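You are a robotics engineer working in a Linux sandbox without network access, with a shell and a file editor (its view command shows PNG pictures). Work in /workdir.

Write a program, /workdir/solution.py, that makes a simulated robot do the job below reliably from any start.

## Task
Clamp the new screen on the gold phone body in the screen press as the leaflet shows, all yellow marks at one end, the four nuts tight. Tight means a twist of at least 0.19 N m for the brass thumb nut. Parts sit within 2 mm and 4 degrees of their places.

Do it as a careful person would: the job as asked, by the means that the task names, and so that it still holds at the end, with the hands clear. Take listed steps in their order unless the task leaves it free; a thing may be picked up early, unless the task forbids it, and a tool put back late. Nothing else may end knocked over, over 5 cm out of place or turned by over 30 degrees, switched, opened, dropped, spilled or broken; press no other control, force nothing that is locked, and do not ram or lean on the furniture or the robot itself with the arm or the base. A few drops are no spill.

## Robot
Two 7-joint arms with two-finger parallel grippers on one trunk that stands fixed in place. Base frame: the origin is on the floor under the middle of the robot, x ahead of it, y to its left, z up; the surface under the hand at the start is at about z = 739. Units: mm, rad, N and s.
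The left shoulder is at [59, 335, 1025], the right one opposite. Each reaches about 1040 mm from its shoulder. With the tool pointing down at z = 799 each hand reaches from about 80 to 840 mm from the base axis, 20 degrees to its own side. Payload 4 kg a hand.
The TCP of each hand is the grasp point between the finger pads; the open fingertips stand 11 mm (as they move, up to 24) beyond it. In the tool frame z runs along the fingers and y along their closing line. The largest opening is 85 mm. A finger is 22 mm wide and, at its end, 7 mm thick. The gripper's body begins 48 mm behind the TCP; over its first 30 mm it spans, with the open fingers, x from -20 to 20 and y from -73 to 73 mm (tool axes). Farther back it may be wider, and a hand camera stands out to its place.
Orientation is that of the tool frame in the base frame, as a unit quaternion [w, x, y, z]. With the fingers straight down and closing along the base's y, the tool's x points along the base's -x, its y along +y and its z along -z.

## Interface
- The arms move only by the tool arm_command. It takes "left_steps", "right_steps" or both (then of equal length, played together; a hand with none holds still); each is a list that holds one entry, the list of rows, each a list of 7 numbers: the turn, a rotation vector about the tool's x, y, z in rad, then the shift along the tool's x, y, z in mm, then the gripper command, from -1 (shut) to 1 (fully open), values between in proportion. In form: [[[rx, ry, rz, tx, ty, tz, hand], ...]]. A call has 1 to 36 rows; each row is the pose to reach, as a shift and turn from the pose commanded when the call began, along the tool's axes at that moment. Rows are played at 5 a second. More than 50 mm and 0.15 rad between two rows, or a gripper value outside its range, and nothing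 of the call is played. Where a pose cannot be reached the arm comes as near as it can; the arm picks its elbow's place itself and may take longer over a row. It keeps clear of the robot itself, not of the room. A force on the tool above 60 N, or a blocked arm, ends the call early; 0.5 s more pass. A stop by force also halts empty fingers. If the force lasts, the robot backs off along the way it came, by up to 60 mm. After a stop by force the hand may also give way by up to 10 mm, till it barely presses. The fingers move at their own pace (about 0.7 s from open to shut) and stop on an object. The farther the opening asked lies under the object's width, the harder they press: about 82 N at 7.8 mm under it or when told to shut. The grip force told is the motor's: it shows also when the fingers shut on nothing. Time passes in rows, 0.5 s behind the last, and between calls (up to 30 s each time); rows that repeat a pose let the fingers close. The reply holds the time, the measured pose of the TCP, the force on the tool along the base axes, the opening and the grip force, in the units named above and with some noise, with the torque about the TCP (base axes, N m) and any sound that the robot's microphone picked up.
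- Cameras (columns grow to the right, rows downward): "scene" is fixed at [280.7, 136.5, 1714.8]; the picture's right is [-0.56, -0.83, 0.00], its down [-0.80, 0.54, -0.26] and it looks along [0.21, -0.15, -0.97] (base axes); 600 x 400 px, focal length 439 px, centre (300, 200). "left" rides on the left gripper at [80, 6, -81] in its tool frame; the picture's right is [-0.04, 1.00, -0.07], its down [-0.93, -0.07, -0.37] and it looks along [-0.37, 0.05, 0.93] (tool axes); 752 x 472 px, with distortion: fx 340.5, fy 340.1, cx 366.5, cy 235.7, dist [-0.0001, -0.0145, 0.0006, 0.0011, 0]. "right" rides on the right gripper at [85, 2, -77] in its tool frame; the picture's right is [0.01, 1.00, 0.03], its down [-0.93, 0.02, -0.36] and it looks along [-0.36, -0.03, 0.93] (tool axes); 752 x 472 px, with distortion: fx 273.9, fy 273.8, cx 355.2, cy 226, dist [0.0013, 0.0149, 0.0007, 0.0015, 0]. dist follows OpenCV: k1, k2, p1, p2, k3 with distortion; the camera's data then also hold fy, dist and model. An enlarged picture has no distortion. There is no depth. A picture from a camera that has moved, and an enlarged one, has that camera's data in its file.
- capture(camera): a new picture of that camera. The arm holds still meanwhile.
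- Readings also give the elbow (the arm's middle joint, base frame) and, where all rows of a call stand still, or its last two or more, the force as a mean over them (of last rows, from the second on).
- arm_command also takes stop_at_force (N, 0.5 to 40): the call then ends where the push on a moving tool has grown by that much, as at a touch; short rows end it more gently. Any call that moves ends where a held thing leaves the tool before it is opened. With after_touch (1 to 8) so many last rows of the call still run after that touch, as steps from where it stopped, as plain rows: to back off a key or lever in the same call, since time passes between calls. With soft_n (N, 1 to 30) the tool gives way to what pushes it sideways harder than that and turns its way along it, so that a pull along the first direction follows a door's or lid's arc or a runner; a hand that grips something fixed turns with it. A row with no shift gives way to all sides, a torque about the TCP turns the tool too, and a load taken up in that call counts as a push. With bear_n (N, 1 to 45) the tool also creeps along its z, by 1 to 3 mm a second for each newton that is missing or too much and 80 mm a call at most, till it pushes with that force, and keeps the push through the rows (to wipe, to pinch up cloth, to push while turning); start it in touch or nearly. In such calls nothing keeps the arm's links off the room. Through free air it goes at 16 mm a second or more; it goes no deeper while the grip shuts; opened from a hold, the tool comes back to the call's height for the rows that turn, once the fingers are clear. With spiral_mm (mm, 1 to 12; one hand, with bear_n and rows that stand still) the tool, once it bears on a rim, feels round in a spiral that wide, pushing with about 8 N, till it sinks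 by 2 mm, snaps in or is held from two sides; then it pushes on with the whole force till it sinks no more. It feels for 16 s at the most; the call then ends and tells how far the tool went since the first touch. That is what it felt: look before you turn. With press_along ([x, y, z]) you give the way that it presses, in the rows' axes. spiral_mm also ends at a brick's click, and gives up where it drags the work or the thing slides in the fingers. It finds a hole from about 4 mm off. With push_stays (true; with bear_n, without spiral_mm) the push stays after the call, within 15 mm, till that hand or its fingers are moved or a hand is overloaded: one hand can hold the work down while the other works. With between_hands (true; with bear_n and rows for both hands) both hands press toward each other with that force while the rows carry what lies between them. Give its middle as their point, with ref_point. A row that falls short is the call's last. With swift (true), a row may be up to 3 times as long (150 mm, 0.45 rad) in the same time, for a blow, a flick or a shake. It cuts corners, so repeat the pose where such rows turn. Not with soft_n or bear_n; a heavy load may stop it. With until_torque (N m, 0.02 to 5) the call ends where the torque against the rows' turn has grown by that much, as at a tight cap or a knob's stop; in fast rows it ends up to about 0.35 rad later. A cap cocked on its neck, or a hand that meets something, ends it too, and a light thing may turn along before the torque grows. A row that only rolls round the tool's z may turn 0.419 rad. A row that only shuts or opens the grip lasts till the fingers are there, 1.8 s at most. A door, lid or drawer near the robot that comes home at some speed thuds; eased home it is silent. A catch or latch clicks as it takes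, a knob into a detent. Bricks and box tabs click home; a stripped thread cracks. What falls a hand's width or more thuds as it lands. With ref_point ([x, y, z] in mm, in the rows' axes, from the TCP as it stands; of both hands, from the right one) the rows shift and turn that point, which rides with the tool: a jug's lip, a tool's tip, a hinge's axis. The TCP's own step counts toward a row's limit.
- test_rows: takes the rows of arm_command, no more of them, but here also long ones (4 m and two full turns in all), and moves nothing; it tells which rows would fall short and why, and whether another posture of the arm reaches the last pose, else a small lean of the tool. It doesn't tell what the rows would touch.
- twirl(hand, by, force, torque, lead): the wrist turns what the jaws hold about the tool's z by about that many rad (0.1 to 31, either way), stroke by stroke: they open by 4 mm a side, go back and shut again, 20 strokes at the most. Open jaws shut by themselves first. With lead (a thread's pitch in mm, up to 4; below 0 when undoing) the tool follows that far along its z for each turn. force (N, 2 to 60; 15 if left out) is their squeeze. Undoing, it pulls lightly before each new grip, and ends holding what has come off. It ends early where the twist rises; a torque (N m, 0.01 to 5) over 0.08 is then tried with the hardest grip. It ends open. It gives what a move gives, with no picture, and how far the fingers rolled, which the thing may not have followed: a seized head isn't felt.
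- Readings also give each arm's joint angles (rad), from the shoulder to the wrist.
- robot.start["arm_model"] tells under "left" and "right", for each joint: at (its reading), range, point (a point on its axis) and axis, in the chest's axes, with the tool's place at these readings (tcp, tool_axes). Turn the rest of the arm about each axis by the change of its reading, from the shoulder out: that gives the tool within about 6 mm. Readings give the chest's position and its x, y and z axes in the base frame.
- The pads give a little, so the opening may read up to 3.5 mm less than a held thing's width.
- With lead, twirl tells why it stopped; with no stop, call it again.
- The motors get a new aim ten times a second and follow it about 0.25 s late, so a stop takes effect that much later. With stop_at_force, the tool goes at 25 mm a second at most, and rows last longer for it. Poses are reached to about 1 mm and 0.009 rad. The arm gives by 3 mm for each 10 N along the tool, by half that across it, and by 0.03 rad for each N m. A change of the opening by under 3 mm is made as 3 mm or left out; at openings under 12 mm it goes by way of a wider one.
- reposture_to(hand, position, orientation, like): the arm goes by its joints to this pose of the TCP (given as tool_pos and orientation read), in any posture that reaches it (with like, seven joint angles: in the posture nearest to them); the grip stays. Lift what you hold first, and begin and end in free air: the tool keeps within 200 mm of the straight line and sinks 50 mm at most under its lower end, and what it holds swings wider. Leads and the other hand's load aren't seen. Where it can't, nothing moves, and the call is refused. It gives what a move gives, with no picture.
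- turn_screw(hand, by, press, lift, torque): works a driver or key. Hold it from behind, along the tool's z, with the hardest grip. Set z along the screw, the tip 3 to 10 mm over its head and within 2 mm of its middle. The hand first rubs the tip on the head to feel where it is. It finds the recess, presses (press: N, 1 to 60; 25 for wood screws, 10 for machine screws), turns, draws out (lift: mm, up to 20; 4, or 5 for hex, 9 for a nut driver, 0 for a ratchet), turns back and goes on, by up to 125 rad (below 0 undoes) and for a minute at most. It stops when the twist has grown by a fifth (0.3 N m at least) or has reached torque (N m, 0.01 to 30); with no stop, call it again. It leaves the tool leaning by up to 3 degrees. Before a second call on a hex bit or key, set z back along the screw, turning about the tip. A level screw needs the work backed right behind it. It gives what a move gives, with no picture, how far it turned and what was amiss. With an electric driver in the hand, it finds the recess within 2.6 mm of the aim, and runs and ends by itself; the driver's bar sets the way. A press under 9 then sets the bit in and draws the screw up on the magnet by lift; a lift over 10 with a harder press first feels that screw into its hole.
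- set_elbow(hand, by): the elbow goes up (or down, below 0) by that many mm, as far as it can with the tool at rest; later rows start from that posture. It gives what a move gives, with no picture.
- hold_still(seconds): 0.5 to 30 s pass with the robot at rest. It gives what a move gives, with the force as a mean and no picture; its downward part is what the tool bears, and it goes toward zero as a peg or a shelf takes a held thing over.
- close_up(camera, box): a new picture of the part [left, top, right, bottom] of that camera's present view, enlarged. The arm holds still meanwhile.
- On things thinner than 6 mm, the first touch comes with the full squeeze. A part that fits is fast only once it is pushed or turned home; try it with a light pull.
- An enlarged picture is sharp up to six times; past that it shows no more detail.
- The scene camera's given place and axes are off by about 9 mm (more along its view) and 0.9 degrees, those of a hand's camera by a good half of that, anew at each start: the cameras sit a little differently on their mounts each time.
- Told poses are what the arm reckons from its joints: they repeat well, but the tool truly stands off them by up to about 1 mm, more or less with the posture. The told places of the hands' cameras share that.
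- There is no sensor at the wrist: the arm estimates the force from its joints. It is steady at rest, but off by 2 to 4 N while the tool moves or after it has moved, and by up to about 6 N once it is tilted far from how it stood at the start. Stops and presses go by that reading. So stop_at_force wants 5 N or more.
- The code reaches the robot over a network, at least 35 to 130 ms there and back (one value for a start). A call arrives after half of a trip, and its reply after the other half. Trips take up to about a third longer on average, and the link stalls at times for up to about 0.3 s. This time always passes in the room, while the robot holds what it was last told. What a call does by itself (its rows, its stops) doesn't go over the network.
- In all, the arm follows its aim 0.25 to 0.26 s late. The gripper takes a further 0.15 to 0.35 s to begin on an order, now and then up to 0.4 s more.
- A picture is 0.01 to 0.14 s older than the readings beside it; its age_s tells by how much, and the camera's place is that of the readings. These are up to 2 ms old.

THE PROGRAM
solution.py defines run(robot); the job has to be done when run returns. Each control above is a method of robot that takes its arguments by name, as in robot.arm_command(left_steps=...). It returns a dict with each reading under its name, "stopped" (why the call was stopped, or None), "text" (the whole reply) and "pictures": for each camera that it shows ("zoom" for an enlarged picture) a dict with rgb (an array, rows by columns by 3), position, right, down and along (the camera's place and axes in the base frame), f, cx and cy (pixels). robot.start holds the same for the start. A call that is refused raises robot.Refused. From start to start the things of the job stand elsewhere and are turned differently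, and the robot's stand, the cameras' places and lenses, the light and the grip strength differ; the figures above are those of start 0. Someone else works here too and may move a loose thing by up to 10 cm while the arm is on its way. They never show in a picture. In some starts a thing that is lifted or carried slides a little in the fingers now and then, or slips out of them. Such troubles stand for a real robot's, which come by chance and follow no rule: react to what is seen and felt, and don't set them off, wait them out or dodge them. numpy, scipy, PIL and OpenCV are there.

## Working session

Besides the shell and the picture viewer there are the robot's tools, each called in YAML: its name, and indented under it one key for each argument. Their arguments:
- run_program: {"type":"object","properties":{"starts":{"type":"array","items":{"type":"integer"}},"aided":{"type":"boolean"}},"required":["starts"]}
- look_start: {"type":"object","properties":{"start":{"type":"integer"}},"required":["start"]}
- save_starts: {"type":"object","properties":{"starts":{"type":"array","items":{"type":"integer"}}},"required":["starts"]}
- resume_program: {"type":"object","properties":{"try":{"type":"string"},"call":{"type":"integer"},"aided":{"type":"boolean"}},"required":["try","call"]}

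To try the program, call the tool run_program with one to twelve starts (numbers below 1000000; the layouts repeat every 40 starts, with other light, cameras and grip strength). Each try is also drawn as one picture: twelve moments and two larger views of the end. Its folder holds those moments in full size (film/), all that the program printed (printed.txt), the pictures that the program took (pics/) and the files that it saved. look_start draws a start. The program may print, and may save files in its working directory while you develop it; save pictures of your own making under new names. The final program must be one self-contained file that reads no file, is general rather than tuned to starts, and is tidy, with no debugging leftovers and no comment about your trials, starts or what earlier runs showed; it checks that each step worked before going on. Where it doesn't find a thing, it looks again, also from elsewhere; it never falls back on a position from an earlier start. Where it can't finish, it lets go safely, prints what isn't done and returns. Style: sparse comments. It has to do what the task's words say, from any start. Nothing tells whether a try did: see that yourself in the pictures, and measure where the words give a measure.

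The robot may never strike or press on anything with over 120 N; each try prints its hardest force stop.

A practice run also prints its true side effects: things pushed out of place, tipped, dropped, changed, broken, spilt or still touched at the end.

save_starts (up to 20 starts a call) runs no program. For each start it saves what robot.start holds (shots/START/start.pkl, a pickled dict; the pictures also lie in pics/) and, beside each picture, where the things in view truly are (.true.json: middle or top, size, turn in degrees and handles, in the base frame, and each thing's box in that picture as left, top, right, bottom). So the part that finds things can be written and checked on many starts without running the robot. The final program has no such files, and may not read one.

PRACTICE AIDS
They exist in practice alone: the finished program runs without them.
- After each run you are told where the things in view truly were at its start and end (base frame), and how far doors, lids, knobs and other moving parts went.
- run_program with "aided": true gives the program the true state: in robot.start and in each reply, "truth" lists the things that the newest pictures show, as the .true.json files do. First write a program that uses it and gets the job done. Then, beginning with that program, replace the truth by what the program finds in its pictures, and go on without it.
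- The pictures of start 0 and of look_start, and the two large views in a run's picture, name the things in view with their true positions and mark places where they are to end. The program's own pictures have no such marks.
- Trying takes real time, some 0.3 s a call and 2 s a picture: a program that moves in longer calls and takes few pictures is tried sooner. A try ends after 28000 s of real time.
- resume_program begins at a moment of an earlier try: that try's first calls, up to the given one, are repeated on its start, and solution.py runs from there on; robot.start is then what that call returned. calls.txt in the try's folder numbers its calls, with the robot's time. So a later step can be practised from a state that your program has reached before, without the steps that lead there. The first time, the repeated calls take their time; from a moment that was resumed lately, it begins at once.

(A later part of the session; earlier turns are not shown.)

```bash
cd /workdir && cat dev/p3.py dev/p4.py
```

```text
# ------------------------------------------------------------------- hands

DOWN = frame(turn=(0, 180, 0))
UPPER_ARM, FOREARM, WRIST = 420.8, 314.4, 309.5
STRETCH = 726
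WIDEST = 85
PAD = 11


def pointing_down(yaw, tilt=0):
    """At yaw 0 the camera is on the side of -x; a tilt about the closing line lowers it."""
    return frame(turn=(0, 0, yaw)) @ frame(turn=(0, -tilt, 0)) @ DOWN


def fingertip(opening):
    return np.sqrt(57.15 ** 2 - (opening / 2 - 5.4) ** 2) - 32.55


def hand_boxes(opening):
    """Extents along the tool's axes: three boxes for each finger, then body, camera and wrist."""
    tip, boxes = fingertip(opening), []
    for side in (-1, 1):
        for half, thickness, zs in ((PAD, 7, (tip - 38, tip)), (7.5, 13.5, (tip - 45, tip - 6)),
                                    (18, 31, (-60, tip - 41))):
            boxes.append(((-half, half), (side * opening / 2, side * (opening / 2 + thickness)), zs))
    return boxes + [((-20, 20), (-45, 45), (-77, -47)), ((-52, 58), (-40, 40), (-130, -77)),
                    ((58, 110), (-22, 22), (-115, -76)), ((-50, 50), (-50, 50), (-200, -150))]


@functools.lru_cache(maxsize=None)
def hand_points(opening):
    points = []
    for index, extents in enumerate(hand_boxes(opening)):
        pitch = 4 if index < 6 else 14
        for axis, (low, high) in enumerate(extents):
            spans = list(extents)
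            spans[axis] = np.linspace(low, high, 2 + int(abs(high - low) / pitch))
            points += itertools.product(*spans)
    return np.unique(points, axis=0)


class Hand:
    def __init__(self, robot, side):
        self.robot, self.side = robot, side
        self.sign = 1 if side == "left" else -1
        start = robot.start
        self.shoulder = np.add(start["chest position"], start["arm_model"][side]["point"][1])
        self.read(start)
        self.aim, self.grip = self.pose, min(self.opening, WIDEST)
        self.mount = inv(self.pose) @ camera_pose(start["pictures"][side])
        self.camera_fix = np.eye(4)
        self.first_view = View(start["pictures"][side], self)
        self.white = white_point(self.first_view.rgb)
        self.press = np.eye(4)
        self.part = self.grasp = self.hold = None
        self.parked = False

    def read(self, reply):
        def reading(name):
            return np.array(reply[f"{self.side}_{name}"], float)

        self.pose = frame(reading("tool_pos"))
        self.pose[:3, :3] = Rotation.from_quat(np.roll(reading("orientation"), -1)).as_matrix()
        self.opening, self.squeeze = reading("opening"), reading("grasp_force")
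        self.force, self.twist = reading("ft_force"), reading("ft_torque")[2]
        self.roll = 180 - np.degrees(reading("joint angles")[6])

    def pinches(self):
        return self.opening > self.grip + 2

    def deflected(self):
        return norm((self.pose - self.aim)[:2, 3]) > 5

    def posture(self, pose):
        """The arm's stretch, the wrist's bend and the last joint's roll, with the elbow up."""
        wrist = apply(pose, (0, 0, -WRIST)) - self.shoulder
        stretch, out = norm(wrist), unit(wrist)
        ahead = min((UPPER_ARM ** 2 - FOREARM ** 2 + stretch ** 2) / (2 * stretch), UPPER_ARM)
        elbow = ahead * out + np.sqrt(UPPER_ARM ** 2 - ahead ** 2) * unit((0, 0, 1) - out[2] * out)
        x, y, z = unit(elbow - wrist) @ pose[:3, :3]
        return stretch, np.degrees(np.arccos(-z)), self.sign * np.degrees(np.arctan2(y, x)) % 360

    def strain(self, pose):
        stretch, bend, roll = self.posture(pose)
        if stretch > STRETCH or not 18 < bend < 108 or abs(roll - 180) > 160:
            return np.inf
        return max(0, stretch - 695) / 20 + max(0, abs(roll - 180) - 135) / 20

    def reaches(self, pose):
        return self.strain(pose) < np.inf

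    def drawn_in(self, pose, stretch):
        wrist = apply(pose, (0, 0, -WRIST)) - self.shoulder
        return frame(unit(wrist * (1, 1, 0)) * min(0, stretch - norm(wrist))) @ pose

    def route(self, start, goal):
        """An eased row of poses within reach that turns the way round which the wrist allows."""
        yaws = [heading(pose @ DOWN) for pose in (start, goal)]
        leans = [turn_of(level(0, 0, 0, -yaw) @ pose @ DOWN) for yaw, pose in zip(yaws, (start, goal))]
        stretches, _, rolls = zip(self.posture(start), self.posture(goal))
        rolled = self.sign * (rolls[1] - (self.roll if start is self.aim else rolls[0]))
        spin = (yaws[1] - yaws[0] + 180) % 360 - 180
        shift, swing = goal[:3, 3] - start[:3, 3], leans[1] - leans[0]
        if abs(spin) > 8 or norm(shift[:2]) > 40:
            spin += 360 * round((rolled - spin) / 360)
        rows = max(norm(shift) / 45, (abs(spin) + norm(swing)) / 7.8, norm(swing) / 5.5)
        for count in itertools.count(max(0, int(np.ceil(rows - 1.4)))):
            pace = np.r_[0.5, np.ones(count), 0.6, 0.25, 0.05]
            poses = [level(*start[:3, 3] + share * shift, yaws[0] + share * spin)
                     @ frame(turn=leans[0] + share * swing) @ DOWN for share in np.cumsum(pace) / pace.sum()]
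            poses = [self.drawn_in(pose, max(STRETCH - 3, *stretches)) for pose in poses]
            if norm(np.diff([start, *poses], axis=0)[:, :3, 3]).max() < 48:
                return poses

    def follow(self, poses, **options):
        """Plays the poses and tells why the arm did not get to the last, if it did not."""
        for first in range(0, len(poses), 22):
            chunk, rows = poses[first:first + 22], [np.zeros(7)]
            for pose in chunk:
                step = inv(self.aim) @ pose
                turn = np.radians(turn_of(step))
                if norm(turn - rows[-1][:3]) > np.pi:
                    turn -= 2 * np.pi * unit(turn)
                rows.append(np.r_[turn, step[:3, 3], 2 * self.grip / WIDEST - 1])
            reply = self.robot.arm_command(**{f"{self.side}_steps": [np.array(rows[1:]).tolist()]}, **options)
            self.read(reply)
            error = inv(chunk[-1]) @ self.pose
            fell_short = "as far as the arm can" in reply["text"]
            trouble = reply["stopped"] or ("out of reach" if fell_short else None)
            log(2, "  move", self.side, len(chunk), "err", self.pose[:3, 3] - chunk[-1][:3, 3], turn_of(error), "F", self.force, "open", self.opening, "T", self.twist, "roll %.0f/%.0f" % (self.roll, self.posture(self.pose)[2]), extra(reply))  # DEV
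            if trouble:
                self.aim = self.pose
                return trouble
            self.aim = chunk[-1]
            if norm(self.force) < 6:
                self.aim = self.aim @ frame(0.3 * error[:3, 3], 0.3 * turn_of(error))
        return None

    def move(self, goal):
        trouble = self.follow(self.route(self.aim, goal))
        if trouble:
            raise Retry(f"the {self.side} hand was stopped: {trouble}")

    def feel(self, goals, pace, force):
        """Goes slowly through the goals and tells whether it was stopped on the way."""
        poses = [self.aim]
        for goal in goals:
            start, step = poses[-1], inv(poses[-1]) @ goal
            count = 1 + int(max(norm(step[:3, 3]) / pace, norm(turn_of(step)) / 3))
            poses += [start @ frame(share * step[:3, 3], share * turn_of(step))
                      for share in np.arange(1, count + 1) / count]
        return self.follow(poses[1:], stop_at_force=force)

        self.grip = np.clip(opening, 0, WIDEST)
        self.follow([self.aim])

    def solids(self):
        return moved(np.array([box(*extents) for extents in hand_boxes(self.opening)[:6]]), self.pose)

    def look(self, points=None):
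        """A new view, enlarged round the points if they leave room for that."""
        whole = self.first_view
        size = np.array(whole.rgb.shape[1::-1])
        zoom = 1
        if points is not None:
            pixels = whole.pixels(apply(inv(self.pose @ self.mount @ self.camera_fix), points))
            low, high = pixels.min(0), pixels.max(0)
            zoom = min(4, *size / (high - low + 1))
        if zoom < 1.25:
            picture = self.robot.capture(camera=self.side)["pictures"][self.side]
        else:
            corner = np.clip((low + high - size / zoom) / 2, 0, size - size / zoom)
            window = np.r_[corner, corner + size / zoom].astype(int).tolist()
            picture = self.robot.close_up(camera=self.side, box=window)["pictures"]["zoom"]
        return View(picture, self)


# ------------------------------------------------------------------- bench

# Where the parts go, in the leaflet's order: kind, x, y, z, yaw, and how far
# above that seat a part first meets the press.
Seat = namedtuple("Seat", "kind x y z yaw entry")
SCREEN_TOP = 15.6
SEATS = [Seat("mould", -PIN[0], 0, 19.9, -90, 11), Seat("mould", PIN[0], 0, 19.9, 90, 11),
         Seat("body", 0, 0, 12.8, 0, 19), Seat("screen", 0, 0, SCREEN_TOP, 0, 12),
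         Seat("foam", 0, 0, 20.6, 0, 22), Seat("plate", 0, 0, 28.7, 0, 5),
         *(Seat("bar", x * STUD[0], 0, 37.5, 90, 14) for x in (-1, 1)),
         *(Seat("nut", x * STUD[0], y * STUD[1], 51.5, 0, 1) for x, y in CORNERS[::-1])]
PERIOD = dict(mould=360, body=360, screen=360, foam=180, plate=180, bar=180, nut=30)
SEARCH_AREA = level(610, 0, 758, -90)
LEAFLET = np.resize(np.array([0, -1, 0.65, 162]) / np.hypot(1, 0.65), (18, 4))


def attitudes(kind):
    """The ways in which a part may lie after a fall, in groups that differ little."""
    step, pitches, rolls = 4, range(-32, 33, 8), range(-48, 49, 12)
    if kind == "bar":
        rolls = range(0, 180, 15)
    elif kind == "mould":
        step, pitches, rolls = 6, (-90, -36, -18, 0, 18, 36, 90), range(0, 360, 18)
    elif kind == "nut":
        step, pitches, rolls = 15, [0], range(0, 181, 15)
    quarters = range(0, 180 if PERIOD[kind] == 180 else 360, 90)
    for first, pitch, roll in itertools.product(quarters, pitches, rolls):
        leaning = frame(turn=(0, pitch, 0)) @ frame(turn=(roll, 0, 0))
        yield [level(0, 0, 0, yaw) @ leaning for yaw in range(first, first + 90, step)]


class Part:
    def __init__(self, kind, shape, pose):
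        """Of the poses that look alike, it takes the most upright, and for a nut one with a level x."""
        if PERIOD[kind] == 180 and pose[2, 2] < 0:
            pose = pose @ frame((0, 0, -shape.height), (180, 0, 0))
        if kind == "nut" and slant(pose) > 10:
            pose = pose @ level(0, 0, 0, np.degrees(np.arctan2(-pose[2, 0], pose[2, 1])))
        self.kind, self.shape, self.pose = kind, shape, pose
        self.seat = None

    def solids(self):
        return moved(self.shape.solids, self.pose)

    def outline(self):
        return apply(self.pose, self.shape.edges[:, :3])

    def surroundings(self, margin):
        points = self.shape.edges[:, :3]
        bounds = zip(points.min(0) - (margin, margin, 0), points.max(0) + (margin, margin, 0))
        return apply(self.pose, list(itertools.product(*bounds)))


def joined(parts):
    return np.concatenate([NOTHING, *(part.solids() for part in parts)])


class Bench:
    """What is known of the press and the parts, and how the hands get to see them."""

    def __init__(self, robot):
        self.hands = [Hand(robot, side) for side in ("left", "right")]
        self.room = self.press = SEARCH_AREA
        self.parts = []
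        self.resize(1)

    def resize(self, scale):
        self.scale = scale
        self.press_shape = press_shape(scale)
        self.shapes = {kind: shape(scale) for kind, shape in SHAPES.items()}
        self.board = -BASE_HEIGHT * scale
        self.table = self.board - BOARD_THICKNESS

    def solids(self, but=()):
        parts = joined(part for part in self.parts if part not in but)
        return np.r_[moved(self.press_shape.solids, self.press), parts]

    def obstacles(self, but=()):
        room = [LEAFLET, box((-365, 365), (-72, 130), (-99, self.board - 1)),
                box((-999, 999), (-999, 999), (-99, self.table - 1))]
        return np.r_[self.solids(but), moved(np.array(room), self.room)]

    def lifted(self, pose, extra=0):
        """The tool's pose, raised till the fingertips pass over everything."""
        tips = pose[2, 3] - np.abs(pose[2, :3]) @ (PAD, 40, 22)
        return raised(pose, max(0, self.press[2, 3] + 64 * self.scale + extra - tips))

    def nearest_hand(self, point):
        return min(self.hands, key=lambda hand: norm(point - hand.shoulder))

    def park(self, hand):
        if not hand.parked:
            spot = (360, self.room[1, 3] + hand.sign * 370, self.room[2, 3] + 230)
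            poses = [frame(spot) @ pointing_down(yaw) for yaw in range(0, 360, 15)]
            roll = np.clip(hand.roll, 60, 300)
            self.go(hand, min(poses, key=lambda pose: abs(hand.posture(pose)[2] - roll)))
            hand.parked = True

    def go(self, hand, goal):
        above = self.lifted(hand.aim)
        if above[2, 3] > hand.aim[2, 3] + 4:
            hand.move(above)
        hand.move(goal)

    def travel(self, hand, goal):
        for other in self.hands:
            if other is not hand:
                self.park(other)
        hand.parked = False
        self.go(hand, goal)

    def viewpoint(self, hand, point, distance, roll, tilt):
        """A pose that shows the point, leaning toward the shoulder as far as the reach needs."""
        bearing = np.degrees(np.arctan2(*(point - hand.shoulder)[1::-1]))
        obstacles = self.obstacles()
        for back, lean in itertools.product((0, 30, 60), range(0, 50, 4)):
            sight = hand.mount[:3, 3] + (distance + back) * unit((-1, 0, 2.8))
            pose = (level(*point, bearing) @ frame(turn=(0, -lean, 0))
                    @ pointing_down(hand.sign * roll, tilt) @ frame(-sight))
            if hand.reaches(pose) and clearance(obstacles, apply(pose, hand_points(WIDEST))) > 25:
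                return pose
        return None

    def visit(self, hand, point, distance, roll, tilt):
        pose = self.viewpoint(hand, point, distance, roll, tilt)
        if pose is None:
            return False
        if not hand.part:
            hand.grip = WIDEST
        try:
            self.travel(hand, pose)
        except Retry as trouble:
            print(trouble)
            return False
        return True

    def spot_press(self, view):
        fits = [Fit(None, 0)]
        for height in (-22, 0, 22):
            top = TopView(view, raised(SEARCH_AREA, (self.press - SEARCH_AREA)[2, 3] + height), (260, 200))
            for place in top.find_level(self.press_shape, range(0, 360, 4), 1):
                if place.support > 0.25:
                    fits.append(fit_pose([view], self.press_shape, place.pose, (10, 10, 20, 1, 1, 5), WIDE))
                    log(1, "spot", place.support, fits[-1].support, fits[-1].pose[:3, 3], heading(fits[-1].pose))  # DEV
        return strongest(fits)

    def overviews(self, hands):
        for x, hand in itertools.product((620, 520, 700), hands):
            if self.visit(hand, np.array([x, 60 * hand.sign, self.press[2, 3]]), 380, 40, 0):
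                yield hand.look()

    def find_press(self):
        for view in itertools.chain([hand.first_view for hand in self.hands], self.overviews(self.hands)):
            pose, support = self.spot_press(view)
            if support > 0.65:
                eye = view.pose[:3, 3]
                self.resize((eye[2] - self.press[2, 3]) / (eye[2] - pose[2, 3]))
                self.room = self.press = level(*eye + self.scale * (pose[:3, 3] - eye), heading(pose))
                return
        raise GiveUp("the press was not found")

    def calibrate(self, hand):
        """Measures the press, its size and the true seat of the hand's camera; tells if all views agree."""
        sightings, guess = [], self.press
        doubt = np.array([5, 5, 9, 0.6, 0.6, 0.6, 20, 20, 8, 0.1, 0.1, 5, 0.1])

        def misses(x):
            fix, press = frame(x[:3], x[3:6]), guess @ frame(x[6:9], x[9:12])
            result = [x / doubt]
            for told, points, planes, weight in sightings:
                local = planes @ inv(told @ fix) @ press
                result.append(weight * ((local[:, :3] * points).sum(1) + local[:, 3] / (1 + x[12])))
            return np.concatenate(result)

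        x, hand.camera_fix = np.r_[np.zeros(12), self.scale - 1], np.eye(4)
        for stand in ((300, 40, -15), (175, 45, 12), (175, 110, -12), (175, 175, -38), (185, 240, -5),
                      (250, 300, -30), (200, 270, -20), (220, 200, -25), (200, 80, 0), (180, 45, -30)):
            if len(sightings) == 6 or not self.visit(hand, apply(self.press, (0, 0, 10)), *stand):
                continue
            view = hand.look(apply(self.press, [(100 * i, 70 * j, z) for i, j in CORNERS for z in (0, 30)]))
            pose, support = fit_pose([view], self.press_shape, self.press, (8, 8, 15, 2, 2, 3), WIDE)
            log(1, "calib", hand.side, stand, support, pose[:3, 3] - self.press[:3, 3])  # DEV
            if support < 0.7:
                view = hand.look()
                pose, support = self.spot_press(view)
            if support < 0.6:
                continue
            rows = match_edges(view, self.press_shape, pose, 1, NOTHING)
            points, planes, weight = rows[:, :3] / self.scale, rows[:, 3:7] @ view.pose, 4 * rows[:, 7] ** 0.5
            sightings.append((view.told, points, planes, weight))
            x = least_squares(misses, x, loss="soft_l1", x_scale=doubt, ftol=1e-5).x
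            log(1, "  agree", np.mean(np.abs(misses(x)) > 5), np.abs(x / doubt)[[0, 1, 2, 3, 4, 5, 8, 12]].max())  # DEV
            if np.mean(np.abs(misses(x)) > 5) > 0.06 or np.abs(x / doubt)[[*range(6), 8]].max() > 4.5:
                self.follow_press(pose)
                return False
            hand.camera_fix = frame(x[:3], x[3:6])
            hand.press = self.press = guess @ frame(x[6:9], x[9:12])
            self.resize(1 + x[12])
        log(1, "calibrated", hand.side, x[:6], self.press[:3, 3], turn_of(self.press), "scale %.4f" % self.scale, "res", np.median(np.abs(misses(x))) * 0.25)  # DEV
        offset = (self.press - self.room)[:3, 3]
        self.room = self.press if norm(offset[:2]) < 30 else raised(self.room, offset[2])
        return len(sightings) >= 4

    def assembly(self):
        seated = [(part.shape, inv(self.press) @ part.pose) for part in self.parts if part.seat]
        return Assembly([(self.press_shape, np.eye(4)), *seated])

    def follow_press(self, pose):
        """The press stands loose, so it is taken to be where it was last seen, with all that sits in it."""
        shift = level(*pose[:2, 3], 0, heading(pose)) @ inv(level(*self.press[:2, 3], 0, heading(self.press)))
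        self.press = shift @ self.press
        for part in self.parts:
            if part.seat:
                part.pose = shift @ part.pose
        for hand in self.hands:
            hand.press = raised(self.press, (hand.press - self.press)[2, 3])

    def find_press_again(self, hand):
        for view in self.overviews([hand]):
            nearby = fit_pose([view], self.assembly(), hand.press, (15, 15, 0.3, 0.05, 0.05, 6), (14, *WIDE))
            pose, support = strongest([nearby, self.spot_press(view)])
            if support > 0.6:
                return self.follow_press(pose)

    def landmarks(self):
        return apply(self.press, [(50 * i, 58 * j, z) for i, j in CORNERS for z in (10, 46)])

    def press_in(self, view):
        """The press as this view shows it, which cancels the errors of the arm's posture."""
        known, whole = view.hand.press, self.assembly()
        parts, loose = joined(self.parts), joined(part for part in self.parts if not part.seat)
        pose, most = known, 0
        for yaw, x, y in itertools.product((0, -3, 3), (0, -6, 6), (0, -6, 6)):
            guess = known @ level(x, y, 0, yaw)
            rough = fit_pose([view], whole, guess, (5, 5, 0.3, 0.05, 0.05, 4), NEAR, loose)
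            exact = fit_pose([view], self.press_shape, rough.pose, (1, 1, 0.3, 0.05, 0.05, 0.3), FINE, parts)
            support = (rough.support + (exact.support or rough.support)) / 2
            if support > most + 0.03:
                pose, most = (exact if exact.support > 0.6 else rough).pose, support
            if most > 0.78:
                break
        log(2, "  press", "%.2f %s %.2f" % (most, (inv(known) @ pose)[:3, 3], heading(inv(known) @ pose)))  # DEV
        if most < 0.5:
            self.find_press_again(view.hand)
            raise Retry("the press has moved")
        self.follow_press(pose)
        return pose

    def missing(self):
        return Counter(seat.kind for seat in SEATS) - Counter(part.kind for part in self.parts)

    def vacant(self, part):
        """Whether there is room for the part; in falling it may have knocked loose ones aside a little."""
        core = apply(part.pose, part.shape.core)
        loose = [each for each in self.parts if not each.seat and each.kind != part.kind]
        overlap = (beyond_faces(joined(loose), core).max(1) < 0.7).any(0).mean()
        return clearance(self.solids(loose), core) > 0.7 and overlap < 0.35

    def twins(self, kind):
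        return joined(part for part in self.parts if part.kind == kind)

    def candidates(self, views, kind, x, y, lift):
        """Pairs of merit and part, for parts that lie level about that far over their usual height."""
        shape = self.shapes[kind]
        rails = 0 if kind in ("mould", "nut") else RAIL_HEIGHT
        plane = self.room @ level(x, y, self.board + rails + shape.height + lift)
        yaws, count = ([0], 5) if kind == "nut" else (range(0, PERIOD[kind], 4), 3)
        for view in views:
            top = TopView(view, plane, (215, 130), self.twins(kind))
            for pose, score in top.find_level(shape, yaws, count):
                support = 0.5
                if score > 0.6:
                    pose, support = fit_pose(views, shape, pose, (5, 5, 6 if lift else 0.7, 0.3, 0.3, 5))
                log(2, "  cand", kind, self.where(pose), "%.2f %.2f" % (score, support))  # DEV
                yield score * max(support, 0.5), Part(kind, shape, pose)

    def search(self, x, y, lifts):
        """Looks for the missing parts round a point of the room frame, and returns all candidates."""
        hand = self.nearest_hand(apply(self.room, (3 * x, y, 0)))
        roll = 45 if hand.roll < 180 else 310
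        views = [hand.look() for side in (-45, 45)
                 if self.visit(hand, apply(self.room, (x - side * hand.sign, y, 0)), 310, roll, -10)]
        found = [each for kind, lift in itertools.product(self.missing(), lifts)
                 for each in self.candidates(views, kind, x, y, lift)]
        for merit, part in sorted(found, key=lambda each: -each[0]):
            if merit > 0.6 and self.missing()[part.kind] and self.vacant(part):
                self.parts.append(part)
                log(1, "found", part.kind, self.where(part.pose), "%.2f" % merit, truth(part))  # DEV
        return found

    def tumbled_guesses(self, views, kind, spot):
        """Rough poses of a part that lies anyhow round a spot on the board."""
        lifts = (10, 26, 42) if norm((spot - self.press)[:2, 3]) < 170 else (10,)
        for view, lift in itertools.product(views[::2], lifts):
            top = TopView(view, raised(spot, lift), (110, 110), self.twins(kind))
            places = [strongest(top.find_tumbled(self.shapes[kind], attitude) for attitude in group)
                      for group in attitudes(kind)]
            yield [pose for pose, score in sorted(places, key=lambda fit: -fit.support)[:40] if score > 0.3]

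    def inspect(self, suspect):
        """Looks from three sides for a part near the suspected pose, however it lies."""
        kind, shape, others = suspect.kind, suspect.shape, self.solids()
        spot = self.room @ level(*apply(inv(self.room), suspect.pose[:3, 3])[:2], self.board)
        region = apply(spot, np.c_[ring(8, 125), np.zeros(8)])
        hand = self.nearest_hand(spot[:3, 3])
        rolls = (45, 45, 125) if hand.roll < 180 else (310, 310, 230)
        views = [hand.look(region) for roll, tilt in zip(rolls, (-20, 15, 10))
                 if self.visit(hand, spot[:3, 3], 240, roll, tilt)]
        if len(views) < 2:
            return
        most, best = 0.6 if kind == "foam" else 0.7, None
        for guesses in itertools.chain([[suspect.pose]], self.tumbled_guesses(views, kind, spot)):
            for guess in guesses:
                pose, support = fit_pose(views, shape, guess, (6, 6, 6, 10, 10, 10), WIDE[1:], others)
                share = np.mean([colour_share(view, shape.patches[0], pose, others) for view in views])
                merit, part = support * min(1, share / 0.7), Part(kind, shape, pose)
                log(3, "  try", kind, self.where(guess), self.where(pose), "%.2f %.2f" % (support, share), self.vacant(part))  # DEV
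                if merit > most and self.vacant(part):
                    most, best = merit, part
            if most > 0.9:
                break
        log(1, "inspect", kind, self.where(suspect.pose), len(views), "%.2f" % most, *([self.where(best.pose), truth(best)] if best else []))  # DEV
        if best:
            self.parts.append(best)

    def survey(self, *hints):
        """Searches the bench, first round the hints, and takes a closer look at doubtful finds."""
        spots = [apply(inv(self.room), point)[:2] for point in hints]
        found, inspected = [], []
        for x, y in [*spots, (0, 20), (-240, 0), (240, 0), (-150, -150), (150, -150)]:
            if self.missing():
                found += self.search(x, y, (-2, 12, 26))
        for _, part in sorted(found, key=lambda each: -each[0]):
            fresh = all(norm((each.pose - part.pose)[:2, 3]) > 70
                        for each in inspected if each.kind == part.kind)
            if fresh and self.missing()[part.kind] and len(inspected) < 6:
                inspected.append(part)
                self.inspect(part)

    def find_again(self, part):
        self.parts.remove(part)
        self.inspect(part)
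        self.survey(part.pose[:3, 3])

    def on_press(self, part):
        return all(np.abs(apply(inv(self.press), part.pose[:3, 3])[:2]) < (100, 70))

    def loose(self, kind):
        return [part for part in self.parts if part.kind == kind and not part.seat]

    def free_places(self, part, attitude):
        """Places on the table in front of the board, given like seats in the press frame."""
        points, others = part.shape.edges[::4, :3], self.solids([part])
        height = self.table - apply(attitude, points)[:, 2].min()
        places = [inv(self.press) @ self.room @ level(x, -145, height, yaw) @ attitude
                  for x in (-160, -80, 0, 80, 160) for yaw in range(0, 360, 45)]
        return [place for place in places if clearance(others, apply(self.press @ place, points)) > 30]

    def slides(self, part):
        """Directions in which the part can slide, each with the place it gets to and how cramped that is."""
        others, outline = self.solids([part]), part.outline() + (0, 0, 2.5)
        touching = min(0, clearance(others, outline)) - 0.5
        for angle in range(0, 360, 30):
            axes = level(*outline.mean(0), heading(self.press) + angle)
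            way = [frame(far * axes[:3, 0]) for far in range(5, 56, 5)]
            gaps = [beyond_faces(others, apply(shift, outline)).max(1) for shift in way]
            place = inv(self.press) @ way[-1] @ part.pose
            if np.min(gaps) > touching and all(np.abs(place[:2, 3]) < (340, 120)):
                yield axes, place, ramp(gaps[-1], 40, 0).mean(1).sum()

    def where(self, pose):  # DEV
        p = inv(self.press) @ pose  # DEV
        return "(%.1f %.1f %.1f y%.1f s%.1f)" % (*p[:3, 3], heading(p), slant(p))  # DEV
```

```bash
cd /workdir && sed -n 1,300p dev/p5.py
```

```text
# ---------------------------------------------------------------- planning

# Ways to hold a part: x, y and yaw of the pinch, width, depth of the fingertips, cost.
SHIFTS = (0, -7, 7, -20, 20, -35, 35)
PINCHES = dict(
    mould=[*((x, 0, 0, 13.9, 12, abs(x) / 15) for x in (0, -11, 11)),
           *((0, y, 90, 75.8, 12, 2) for y in (2, 8, 16)),
           *((x, y, 90, 8.3, 12, 4) for x in (-33.75, 33.75) for y in (20, 23, 26))],
    body=[(x, 0, 0, 58, depth, abs(x) / 7 + 7 - depth) for x in SHIFTS for depth in (7, 5)],
    screen=[(x, 0, 0, 58, depth, abs(x) / 7 + cost)
            for x in SHIFTS for depth, cost in ((4, 0), (5, 0.8), (2.6, 2.8))],
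    foam=[(x, 0, 0, 56.8, 5, abs(x) / 5) for x in SHIFTS],
    plate=[(x, 0, 0, 56.8, depth, abs(x) / 7 + 7 - depth) for x in SHIFTS for depth in (7, 5)],
    bar=[(x, 0, 0, 20, 5.8, abs(x) / 10) for x in SHIFTS],
    nut=[(0, 0, yaw, 25, depth, 11.5 - depth) for depth in (11.5, 7) for yaw in range(0, 180, 30)])
TILTS = (0, -7, 7, -14, 14, -21, 21, -28, 28)
LEANS = (0, -2.5, 2.5, -5, 5, -8, 8)
TIPS = [*((0, tilt, 0) for tilt in (0, -25, 25, -55, 55, -80, 80)),
        *((lean, 0, 0) for lean in (-20, 20, -40, 40))]
Grasp = namedtuple("Grasp", "pinch pose width opening")
Leg = namedtuple("Leg", "hand part grasp place aside")


def pinch_pose(pinch, scale, flip=0, tilt=0, lean=0):
    """The tool in the part's frame; it tilts about the closing line and leans across it."""
    x, y, yaw, width, depth, _ = pinch
    sines = np.abs(np.sin(np.radians((tilt, lean))))
    tips = scale * np.array([x, y, -depth - width / 2 * sines[1]]) + (0, 0, PAD * sines[0])
    return (level(*tips, yaw + flip) @ frame(turn=(lean, 0, 0)) @ pointing_down(0, tilt)
            @ frame((0, 0, -fingertip(width * scale))))


def rough_pinches(points):
    """Cost, tool pose and width of pinches that close along y round the points."""
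    shifts = (0, -15, 15, -38, 38) if points[:, 0].max() > 45 else (0,)
    for shift, depth, tilt in itertools.product(shifts, (22, 11, 3), (-42, -28, -14, 0, 14, 22, 29, 35)):
        _, across, up = points[np.abs(points[:, 0] - shift) < PAD + 2].T
        tips = max(up.min() + 1.5, up.max() - depth)
        across = across[up > tips - depth / 4]
        width, corner = np.ptp(across), np.clip(tilt / 6, -5, 5)
        height = tips + (PAD - abs(corner)) * abs(np.sin(np.radians(tilt)))
        if 6 < width < WIDEST - 2.5 and height < up.max() - 2.5:
            pose = (level(shift, across.min() + width / 2, height) @ pointing_down(0, tilt)
                    @ frame((-corner, 0, -fingertip(width))))
            yield abs(shift) / 10 + abs(tilt) / 20 + 30 / depth, pose, width


def crowding(obstacles, pose, opening):
    points = apply(pose, hand_points(opening))
    near = obstacles[beyond_faces(obstacles, points[::8]).max(1).min(1) < 30]
    gap = clearance(near, points) if len(near) else 30
    return max(0, 4 - gap) if gap > 0.7 else np.inf


def strain_at(bench, hand, pose):
    sideways = apply(pose, [(0, 0, 0), (0, 0, -WRIST)])[:, 1] - bench.room[1, 3]
    if min(hand.sign * sideways) < -150 or not hand.reaches(pose):
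        return np.inf
    return max(hand.strain(pose), hand.strain(bench.lifted(pose, 5)))


class Planner:
    """Chooses the legs that bring a part to one seat."""

    def __init__(self, bench, seat):
        self.bench, self.kind = bench, seat.kind
        self.places = [level(*bench.scale * np.array(seat[1:4]), seat.yaw + turn)
                       for turn in range(0, 360, PERIOD[seat.kind])]
        self.failures, self.detours = Counter(), 0

    def grasps(self, part):
        """Pairs of cost and grasp for an upright part."""
        scale = self.bench.scale
        tilt_cost = (2 if part.shape.height < 6 else 1) / 7
        lean_cost = 0.8 if part.kind in ("body", "plate", "bar") else 2
        for pinch, flip, tilt, lean in itertools.product(PINCHES[part.kind], (0, 180), TILTS, LEANS):
            pose, width = pinch_pose(pinch, scale, flip, tilt, lean), pinch[3] * scale
            cost = (pinch[5] + 2 * self.failures[pinch]
                    + max(-tilt, 1.5 * tilt) * tilt_cost + abs(lean) * lean_cost)
            for spare, extra_cost in ((11, 0), (6, 2)):
                if width + spare < WIDEST + 2:
                    yield cost + extra_cost, Grasp(pinch, pose, width, min(int(width + spare), WIDEST))

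    def ways_to_seat(self, part):
        return ((cost, grasp, self.places) for cost, grasp in self.grasps(part))

    def ways_aside(self, part):
        places = self.bench.free_places(part, np.eye(4))
        return ((cost, grasp, places) for cost, grasp in self.grasps(part))

    def ways_to_tip(self, part):
        """Ways that tip a fallen part toward upright as they lay it aside."""
        points = part.outline()
        x, y = part.pose[:2, int(abs(part.pose[2, 0]) > 0.8)]
        for yaw in range(0, 360, 30 if part.kind == "nut" and slant(part.pose) > 160 else 90):
            axes = level(*(points.min(0) + points.max(0)) / 2, np.degrees(np.arctan2(y, x)) + yaw)
            lying, local = inv(axes) @ part.pose, apply(inv(axes), points)
            for tip in (frame(turn=turn) for turn in TIPS):
                places, heights = self.bench.free_places(part, tip @ lying), apply(tip, local)[:, 2]
                for index, (cost, pose, width) in enumerate(rough_pinches(local)):
                    grasp = Grasp((yaw, index), inv(lying) @ pose, width, min(int(width + 10), WIDEST))
                    cost += slant(tip @ lying) / 5 + np.ptp(heights) / 4 + 2 * self.failures[grasp.pinch]
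                    if apply(tip @ pose, hand_points(int(width + 7)))[:, 2].min() > heights.min():
                        yield cost, grasp, places
                        yield cost + 4, grasp._replace(opening=min(int(width + 5), WIDEST)), places

    def ways_to_push(self, part):
        """Ways for the shut fingers to push a part clear that lies too near the press for a pinch."""
        solids = part.solids()
        for index, (axes, place, cramped) in enumerate(self.bench.slides(part)):
            local = apply(inv(axes), part.outline())
            rear = local[np.argsort(local[:, 0] + 999 * (np.abs(local[:, 1]) > PAD))[:8]]
            for side, yaw, tilt in itertools.product((0, -7, 7), range(0, 360, 90), TILTS):
                height = rear[:, 2].min() + min(3, part.shape.height / 2) + PAD * abs(np.sin(np.radians(tilt)))
                tool = pointing_down(yaw, tilt) @ frame((0, 0, -fingertip(0)))
                poses = (axes @ frame((rear[0, 0] - gap, side, height)) @ tool for gap in itertools.count(10))
                pose = next(pose for pose in poses if clearance(solids, apply(pose, hand_points(0))) > 2.5)
                cost = abs(tilt) / 7 + abs(side) / 4 + 5 * cramped + 4 * self.failures[index]
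                yield cost, Grasp(index, inv(part.pose) @ pose, 0, 0), [place]

    def easiest(self, parts, ways):
        """The least effort with which one of the parts goes one of its ways, and that leg."""
        bench, least, best = self.bench, np.inf, None
        aside = ways != self.ways_to_seat
        for part, hand in itertools.product(parts, bench.hands):
            before, after = bench.obstacles(), bench.obstacles([part])
            for cost, grasp, places in sorted(ways(part), key=lambda way: way[0]):
                if cost >= least:
                    break
                start = part.pose @ grasp.pose
                roll = hand.posture(start)[2]
                cost += 0.7 * hand.parked + strain_at(bench, hand, start) + abs(roll - hand.roll) / 300
                if cost < least:
                    cost += crowding(before, start, grasp.opening)
                for place in places if cost < least else ():
                    end = bench.press @ place @ grasp.pose
                    effort = (cost + strain_at(bench, hand, end) + norm((end - start)[:2, 3]) / 100
                              + abs(hand.posture(end)[2] - roll) / 150)
                    if effort < least:
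                        effort += min(gap + crowding(after, raised(end, gap), int(grasp.width + 7))
                                      for gap in {0, 9 * aside})
                    if effort < least and all(map(hand.reaches, hand.route(*map(bench.lifted, (start, end))))):
                        least, best = effort, Leg(hand, part, grasp, place, aside)
        log(1, "plan", self.kind, ways.__name__, "%.1f" % least, *([best.hand.side, "w %.0f/%d" % best.grasp[2:4], best.grasp.pose[:3, 3], *["tilt %.0f lean %.0f roll %.0f |" % (*np.degrees(np.arcsin((p @ best.grasp.pose)[2, :2])), best.hand.posture(p @ best.grasp.pose)[2]) for p in (best.part.pose, bench.press @ best.place)], bench.where(bench.press @ best.place)] if best else []))  # DEV
        return least, best

    def next_leg(self):
        bench = self.bench
        if not bench.loose(self.kind):
            bench.survey()
        parts = list(filter(bench.on_press, bench.loose(self.kind))) or bench.loose(self.kind)
        if not parts:
            raise GiveUp(f"no {self.kind} was found")
        upright = [part for part in parts if slant(part.pose) < 45]
        effort, leg = self.easiest(upright, self.ways_to_seat)
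        if effort > 16 + 10 * self.detours:
            detour, first = self.easiest(upright, self.ways_aside)
            if detour + 6 < effort:
                self.detours += 1
                return first
        for ways in (self.ways_to_tip, self.ways_to_push):
            leg = leg or self.easiest(parts, ways)[1]
        if not leg:
            raise GiveUp(f"the {self.kind} cannot be reached")
        return leg


ARC_STEP = 7.5


def turning_arc(hand, axis, grasp_pose):
    """The longest row of reachable tool poses that turns a nut clockwise."""
    poses = [axis @ level(0, 0, 0, -yaw) @ grasp_pose for yaw in np.arange(0, 720, ARC_STEP)]
    arcs = [list(arc) for easy, arc in itertools.groupby(poses, hand.reaches) if easy]
    return max(arcs, key=len, default=[])


def nearest_index(arc, pose):
    if len(arc) < 8:
        raise Retry("the hand cannot turn it there")
    return int(np.argmin([norm(turn_of(inv(pose) @ each)) for each in arc]))


# --------------------------------------------------------------------- job

BUNCHED = 22
NUT_WIDTH, NUT_TRAVEL = 25, 7.5
TIGHT, SNUG, AMPLE = 0.19, 0.3, 0.42
NUDGES = ((0, 0), (0, 0), (0.8, 0), (-0.8, 0), (0, 0.8), (0, -0.8))


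class Job:
    def __init__(self, robot):
        self.mishaps = (Retry, robot.Refused)
        self.bench = Bench(robot)
        self.least_support, self.under_way = 0, False

    def work(self):
        bench = self.bench
        bench.find_press()
        for hand in bench.hands[::-1]:
            if not any(bench.calibrate(hand) for _ in range(3)):
                raise GiveUp("the press could not be measured")
            bench.search(-190 * hand.sign, 20, [0])
        bench.survey()
        for seat in SEATS:
            self.fill(seat)

    def fill(self, seat):
        """Gets a part into the seat, and looks for it anew whenever it ends elsewhere."""
        planner = Planner(self.bench, seat)
        for attempt in range(14):
            self.least_support = max(0.55, 0.72 - 0.06 * attempt)
            leg = planner.next_leg()
            try:
                view = self.approach(leg)
                if not leg.aside:
                    self.fit(leg, view, seat.entry * self.bench.scale, planner.failures)
                    leg.part.seat, leg.part.pose = seat, self.bench.press @ leg.place
                    return
                if leg.grasp.width:
                    self.pick(leg, planner.failures)
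                    self.lay_down(leg.hand, leg.place)
                else:
                    self.push(leg, planner.failures)
            except self.mishaps as trouble:
                print(f"Trying the {seat.kind} again: {trouble}")
                log(0, "RETRY", seat.kind, trouble)  # DEV
                self.free(leg.hand)
            self.bench.find_again(leg.part)
        raise GiveUp(f"the {seat.kind} could not be fitted")

    def fit(self, leg, view, entry, failures):
        """Seats the part; one that has fallen into its seat is taken up again and set down by hand."""
        hand, is_nut = leg.hand, leg.part.kind == "nut"
        fallen, self.under_way = self.under_way, False
        if fallen or not self.sits(leg, view, NUT_TRAVEL):
            self.pick(leg, failures)
            if is_nut:
                self.start_thread(hand, raised(leg.place, NUT_TRAVEL), entry)
            else:
                self.under_way = True
                self.set_down(hand, leg.place, entry)
                self.under_way = False
                self.release(hand)
        if is_nut:
            self.run_down(hand, leg.part, hand.press @ leg.place)
        if not self.sits(leg, self.locate(hand, leg.part, 2, FINE)):
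            raise Retry("it does not sit in its place")

    def locate(self, hand, part, lean, reaches):
        """Measures a part that lies under the hand."""
        bench = self.bench
        points = part.surroundings(14)
        view = hand.look(np.r_[points, bench.landmarks()] if bench.on_press(part) else points)
        others, upright = bench.solids([part]), np.abs(part.pose[2, :3]) > 0.7
        slack = np.r_[np.where(upright, 1.5, 5), np.where(upright, 5, lean)]
        guesses = [part.pose @ frame((x, 0, 0)) for x in (0, -6, 6)]
        pose, support = best_fit(view, part.shape, guesses, slack, others, reaches)
        share = colour_share(view, part.shape.patches[0], pose, others)
        log(1, "locate", part.kind, bench.where(pose), "%.2f c%.2f" % (support, share), (inv(part.pose) @ pose)[:3, 3], turn_of(inv(part.pose) @ pose), truth(Part(part.kind, part.shape, pose)))  # DEV
        if support < self.least_support or share < 0.3:
            raise Retry("it is not where it was")
        part.pose = pose
        return view

    def sits(self, leg, view, thread_left=0):
        """Whether the part is in its seat; a nut may still have that much thread to go."""
        bench, part = self.bench, leg.part
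        if not bench.on_press(part):
            return False
        error = inv(bench.press_in(view) @ leg.place) @ part.pose
        aside, above = norm(error[:2, 3]), error[2, 3]
        log(0, "placed", part.kind, "off", error[:3, 3], turn_of(error))  # DEV
        if part.kind == "nut":
            return aside < 4 and -4 < above < thread_left + 2.5 and slant(error) < 12
        if part.shape.give and colour_share(view, *part.shape.patches, part.pose, bench.solids([part])) < 0.85:
            return False
        return aside < 1.5 and abs(above) < 2.5 and max(abs(heading(error)), slant(error)) < 3

    def approach(self, leg):
        expected = leg.part.pose @ leg.grasp.pose
        leg.hand.grip = leg.grasp.opening
        self.bench.travel(leg.hand, self.bench.lifted(expected))
        view = self.locate(leg.hand, leg.part, 0.4, NEAR)
        change = inv(expected) @ leg.part.pose @ leg.grasp.pose
        if norm(change[:3, 3]) > 6 or norm(turn_of(change)) > 6:
            raise Retry("it lies differently")
        return view

    def pick(self, leg, failures):
        hand, part, grasp = leg[:3]
        goal = part.pose @ grasp.pose
        short = goal @ frame((0, 0, -12))
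        failures[grasp.pinch] += 1
        if hand.feel([raised(short, 25), short, goal], 5, 9) and hand.pose[2, 3] > goal[2, 3] + 1.5:
            raise Retry("the fingers met something")
        hand.hold = self.bunch_up(leg) if part.kind == "foam" else self.pinch(leg)
        hand.part, hand.grasp = part, grasp
        if hand.feel([raised(hand.aim, 15)], 5, 13):
```

```bash
cd /workdir && sed -n 300,570p dev/p5.py
```

```text
        if hand.feel([raised(hand.aim, 15)], 5, 13):
            self.check_hold(hand)
            self.release(hand)
            raise Retry("it is stuck")
        failures[grasp.pinch] -= 1

    def pinch(self, leg):
        hand, part, grasp = leg[:3]
        hand.set_grip(grasp.width - (5.5 if part.kind == "nut" else 4.5))
        while leg.aside and hand.grip > 0 and not hand.pinches() and not hand.deflected():
            hand.set_grip(hand.grip - 12)
        log(1, "gripped", part.kind, "%.1f" % grasp.width, hand.opening, hand.force, hand.pose[:3, 3] - (part.pose @ grasp.pose)[:3, 3])  # DEV
        if not hand.pinches() or hand.deflected() or hand.opening > grasp.width + 2.5 + 5 * leg.aside:
            hand.set_grip(grasp.opening)
            raise Retry("the fingers did not get hold")
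        return inv(grasp.pose)

    def bunch_up(self, leg):
        """The foam is too limp for a pinch, so the fingertips skim its bed and gather it."""
        bench, (hand, part, grasp) = self.bench, leg[:3]
        narrow, grazing = BUNCHED * bench.scale, 50 * bench.scale
        over_screen = (hand.aim - hand.press)[2, 3] - fingertip(grasp.width) - SCREEN_TOP * bench.scale
        if hand.feel([raised(hand.aim, -max(0, over_screen) if bench.on_press(part) else -20)], 1.5, 6):
            hand.follow([raised(hand.aim, fingertip(grazing) - fingertip(grasp.opening))])
        for _ in range(4):
            hand.set_grip(grazing)
            if hand.squeeze < 25:
                break
            hand.set_grip(grasp.opening)
            hand.follow([raised(hand.aim, 1.2)])
        else:
            raise Retry("something hard lies between the fingers")
        for opening in np.linspace(grazing, narrow, 3)[1:]:
            hand.set_grip(opening)
        log(1, "bunched", hand.opening, hand.force, truth(part))  # DEV
        return inv(grasp.pose @ frame((0, 0, fingertip(grasp.width) - fingertip(narrow) - 1.5)))

    def push(self, leg, failures):
        hand, part, grasp = leg[:3]
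        failures[grasp.pinch] += 1
        start = part.pose @ grasp.pose
        if hand.feel([raised(start, 25), start], 4, 8):
            hand.follow([raised(hand.aim, 1.5)])
        hand.feel([level(*(self.bench.press @ leg.place - part.pose)[:2, 3], 0) @ hand.aim], 3, 12)
        log(1, "pushed", hand.pose[:3, 3] - start[:3, 3], hand.force)  # DEV
        part.pose = level(*(hand.pose - start)[:2, 3], 0) @ part.pose
        self.withdraw(hand)

    def check_hold(self, hand):
        hand.part.pose = hand.pose @ hand.hold
        if hand.part.kind != "foam" and not hand.pinches():
            hand.part = None
            raise Retry("it slipped out of the fingers")

    def carry(self, hand, pose):
        """Takes the held part over the pose, clear of everything."""
        outline = apply(hand.hold, hand.part.shape.edges[:, :3])
        droop = 25 * (hand.part.kind == "foam")
        try:
            for goal in (hand.aim, pose @ inv(hand.hold)):
                hand.move(self.bench.lifted(goal, max(droop, -min(outline @ goal[2, :3]) - 35)))
        finally:
            self.check_hold(hand)

    def sight(self, hand, landmarks=()):
        """Measures how the part lies in the fingers; the foam only has to show its full width beside them."""
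        self.check_hold(hand)
        part = hand.part
        view = hand.look([*part.surroundings(12), *landmarks])
        others = self.bench.solids([part])
        if part.kind == "foam":
            wings = self.bench.scale * np.c_[ring(4, 30) + hand.grasp.pinch[:2], np.zeros(4)]
            support = colour_share(view, ("orange", wings), part.pose, others)
            log(1, "sight foam c%.2f" % support, truth(part))  # DEV
            if support < 0.3:
                hand.part = None
                raise Retry("it slipped out of the fingers")
        else:
            closing = np.abs(hand.hold[1, :3]) > 0.7
            slack = np.r_[np.where(closing, 0.5, 2), np.where(closing, 5, 2)]
            guesses = [hand.pose @ frame((x, 0, 0), (0, turn, 0)) @ hand.hold
                       for x, turn in itertools.product((0, -6, 6), (0, -8, 8))]
            pose, support = best_fit(view, part.shape, guesses, slack, others)
            log(1, "sight", part.kind, "%.2f c%.2f" % (support, colour_share(view, part.shape.patches[0], pose, others)), (inv(part.pose) @ pose)[:3, 3], turn_of(inv(part.pose) @ pose), truth(Part(part.kind, part.shape, pose)))  # DEV
        if support < self.least_support - 0.04:
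            raise Retry("it lies askew in the fingers")
        if part.kind != "foam":
            part.pose, hand.hold = pose, hand.mount @ inv(view.told) @ pose
        return view

    def lower(self, hand, pose, entry):
        """Feels the held part down to the pose; tells whether it, or a fingertip under it, got there."""
        goal = pose @ inv(hand.hold)
        underside = apply(pose, hand.part.shape.edges[:, :3])[:, 2].min()
        overhang = underside - apply(goal, hand_points(int(hand.opening)))[:, 2].min()
        overrun = dict(foam=0, nut=6).get(hand.part.kind, 3)
        way = [raised(goal, entry + 2), raised(goal, -overrun)]
        for _ in range(3):
            hand.feel(way, 2, 8)
            self.check_hold(hand)
            height = hand.pose[2, 3] - goal[2, 3]
            log(1, "down", hand.part.kind, hand.pose[:3, 3] - goal[:3, 3], hand.force)  # DEV
            if height < np.clip(entry / 3, 1.7, 3.5) or abs(height - overhang) < 1.5:
                return True
            way = [raised(hand.aim, -height - overrun)]
        return False

    def set_down(self, hand, place, entry):
        """Lowers the held part until it rests at a place in the press."""
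        bench = self.bench
        self.carry(hand, hand.press @ place)
        target = bench.press_in(self.sight(hand, bench.landmarks())) @ place
        for x, y in NUDGES:
            hand.feel([raised(target @ inv(hand.hold), entry + 4)], 5, 10)
            self.sight(hand)
            if self.lower(hand, target @ frame((x, y, 0)), entry):
                hand.part.pose = target
                return
        raise Retry("it does not go in")

    def lay_down(self, hand, place):
        target = self.bench.press @ place
        self.carry(hand, target)
        hand.feel([raised(target @ inv(hand.hold), 12)], 5, 10)
        self.lower(hand, target, 9)
        self.release(hand, 26)

    def release(self, hand, back=10):
        if hand.part.kind == "foam":
            for opening in np.linspace(hand.grip, hand.grasp.width, 4)[1:]:
                hand.set_grip(opening)
        hand.set_grip(hand.opening + 7.5)
        hand.part = None
        self.withdraw(hand, back)

    def withdraw(self, hand, back=10):
        if self.bench.lifted(hand.aim)[2, 3] > hand.aim[2, 3] + 4:
            steps = [hand.aim @ frame((0, 0, -way)) for way in np.linspace(0, back, 1 + back // 8)[1:]]
            hand.follow([*steps, *hand.route(steps[-1], self.bench.lifted(steps[-1]))])

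    def free(self, hand):
        """Lays down what the hand still holds, and lifts it clear."""
        def effort(place):
            pose = bench.press @ place @ inv(hand.hold)
            return (strain_at(bench, hand, pose) + abs(hand.posture(pose)[2] - hand.roll) / 90
                    + norm((pose - hand.pose)[:3, 3]) / 100)

        bench = self.bench
        if hand.part:
            attitude = np.eye(4) if slant(hand.hold) > 135 else frame(turn=turn_of(hand.pose @ hand.hold))
            for place in sorted(bench.free_places(hand.part, attitude), key=effort)[:9:4]:
                try:
                    self.lay_down(hand, place)
                except self.mishaps as trouble:
                    print(f"While laying a part down: {trouble}")
                if not hand.part:
                    break
            else:
                raise GiveUp(f"the {hand.part.kind} cannot be laid down")
        self.withdraw(hand)

    def start_thread(self, hand, place, entry):
        """Sets the held nut on its stud, gives it half a turn and tries it with a light pull."""
        arc = turning_arc(hand, hand.press @ place, inv(hand.hold))
        start = arc[max(0, min(nearest_index(arc, hand.aim), len(arc) - 26))]
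        self.set_down(hand, inv(hand.press) @ start @ hand.hold, entry)
        axis = hand.part.pose
        arc = turning_arc(hand, axis, inv(axis) @ raised(hand.aim, (hand.pose - hand.aim)[2, 3] - 2))
        at = nearest_index(arc, hand.aim)
        hand.follow([*hand.route(hand.aim, arc[at]), *arc[at + 1:at + 26]], until_torque=SNUG)
        hand.follow([hand.pose])
        self.check_hold(hand)
        z0 = hand.pose[2, 3]  # DEV
        if not hand.feel([raised(hand.aim, 8)], 1.5, 8):
            raise Retry("the thread did not take it")
        log(0, "pulled", hand.pose[2, 3] - z0, hand.force, "height", (hand.part.pose - axis)[2, 3] + NUT_TRAVEL)  # DEV
        hand.part = None
        hand.set_grip(hand.opening + 9)

    def run_down(self, hand, nut, seat):
        """Turns the nut stroke by stroke until it is tight; a true twist vanishes as the fingers let go."""
        scale = self.bench.scale
        width, travel = NUT_WIDTH * scale, np.clip((nut.pose - seat)[2, 3], 0, NUT_TRAVEL)
        axis = raised(level(*seat[:3, 3]), travel)
        arcs = [turning_arc(hand, axis, pinch_pose(PINCHES["nut"][0], scale, 0, tilt))
                for tilt in (0, -12, -20, -27)]
        arc = max(arcs, key=lambda arc: len(arc) + (slant(arc[0]) / 4 if arc else 0))
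        at, turned = nearest_index(arc, hand.aim), 120
        stride = 3 if slant(arc[0]) > 179 else 1
        log(1, "arc", len(arc) * ARC_STEP, 180 - slant(arc[0]))  # DEV
        hand.move(arc[at])
        idle_twists = []
        for _ in range(50):
            stroke = [raised(pose, -min(turned / 360, travel)) for pose in arc]
            idle_twists.append(hand.twist)
            hand.follow(stroke[:at + 1:stride][::-1])
            idle_twists.append(hand.twist)
            hand.set_grip(width - 7)
            if not hand.pinches():
                hand.set_grip(width + 8)
                raise Retry("it came off the stud")
            enough = TIGHT if turned / 360 > travel + 1 else SNUG
            resisted = hand.follow(stroke[stride::stride], until_torque=enough)
            steps_left = len(arc) - nearest_index(arc, hand.aim)
            log(1, "stroke", (len(arc) - steps_left) * ARC_STEP, turned, (resisted or "")[:60], hand.opening, hand.force, hand.twist, truth(nut))  # DEV
            tight = resisted and self.pull_up(hand, axis, steps_left, np.mean(idle_twists))
            twist = hand.twist
            hand.set_grip(width + 8)
            tight = tight and twist - hand.twist > enough
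            at = nearest_index(arc, hand.aim)
            turned += at * ARC_STEP
            if resisted:  # DEV
                log(0, "tight?", tight, turned, truth(nut))  # DEV
            if _S.get("quick"):  # DEV
                tight, travel = True, min(travel, 2.2)  # DEV
            if tight:
                nut.pose = raised(axis, -travel)
                self.withdraw(hand)
                return
            if turned / 360 > travel + 3.5:
                break
            if resisted:
                hand.move(stroke[at])
        raise Retry("it does not get tight")

    def pull_up(self, hand, axis, steps, idle_twist):
        """Turns on in small steps with the hardest grip, and tells whether the nut is tight.

        The twist reading is noisy, so it must either be ample, or be backed up by
        the fingers being forced apart as they ride over the corners of the nut.
        """
        if steps < 5:
            return False
        hand.set_grip(0)
        twists, openings = [0], [hand.opening]
        for step in range(min(steps, 11)):
            hand.follow([axis @ level(0, 0, 0, -yaw) @ inv(axis) @ hand.aim for yaw in (3, 6)])
            twists.append(hand.twist - idle_twist)
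            openings.append(hand.opening)
            peak = np.convolve(twists, (0.5, 0.5), "valid").max()
            log(1, "twist", np.array(twists), np.array(openings), "%.2f base %.2f" % (peak, idle_twist))  # DEV
            if peak > AMPLE or (peak > TIGHT and hand.opening > min(openings) + 0.8):
                return True
            if step > 2 and peak < 0.7 * TIGHT and np.ptp(openings) < 0.5:
                break
        return False


def run(robot):
    job = Job(robot)
    try:
        job.work()
    except (GiveUp, *job.mishaps) as reason:
        filled = [part.seat for part in job.bench.parts]
        left = ", ".join(seat.kind for seat in SEATS if seat not in filled)
        print(f"Not done, as {reason}. Still to fit: {left}.")
    for hand in job.bench.hands:
        try:
            job.free(hand)
            job.bench.park(hand)
        except (GiveUp, *job.mishaps) as reason:
            print(f"The {hand.side} hand is not clear, as {reason}.")
```

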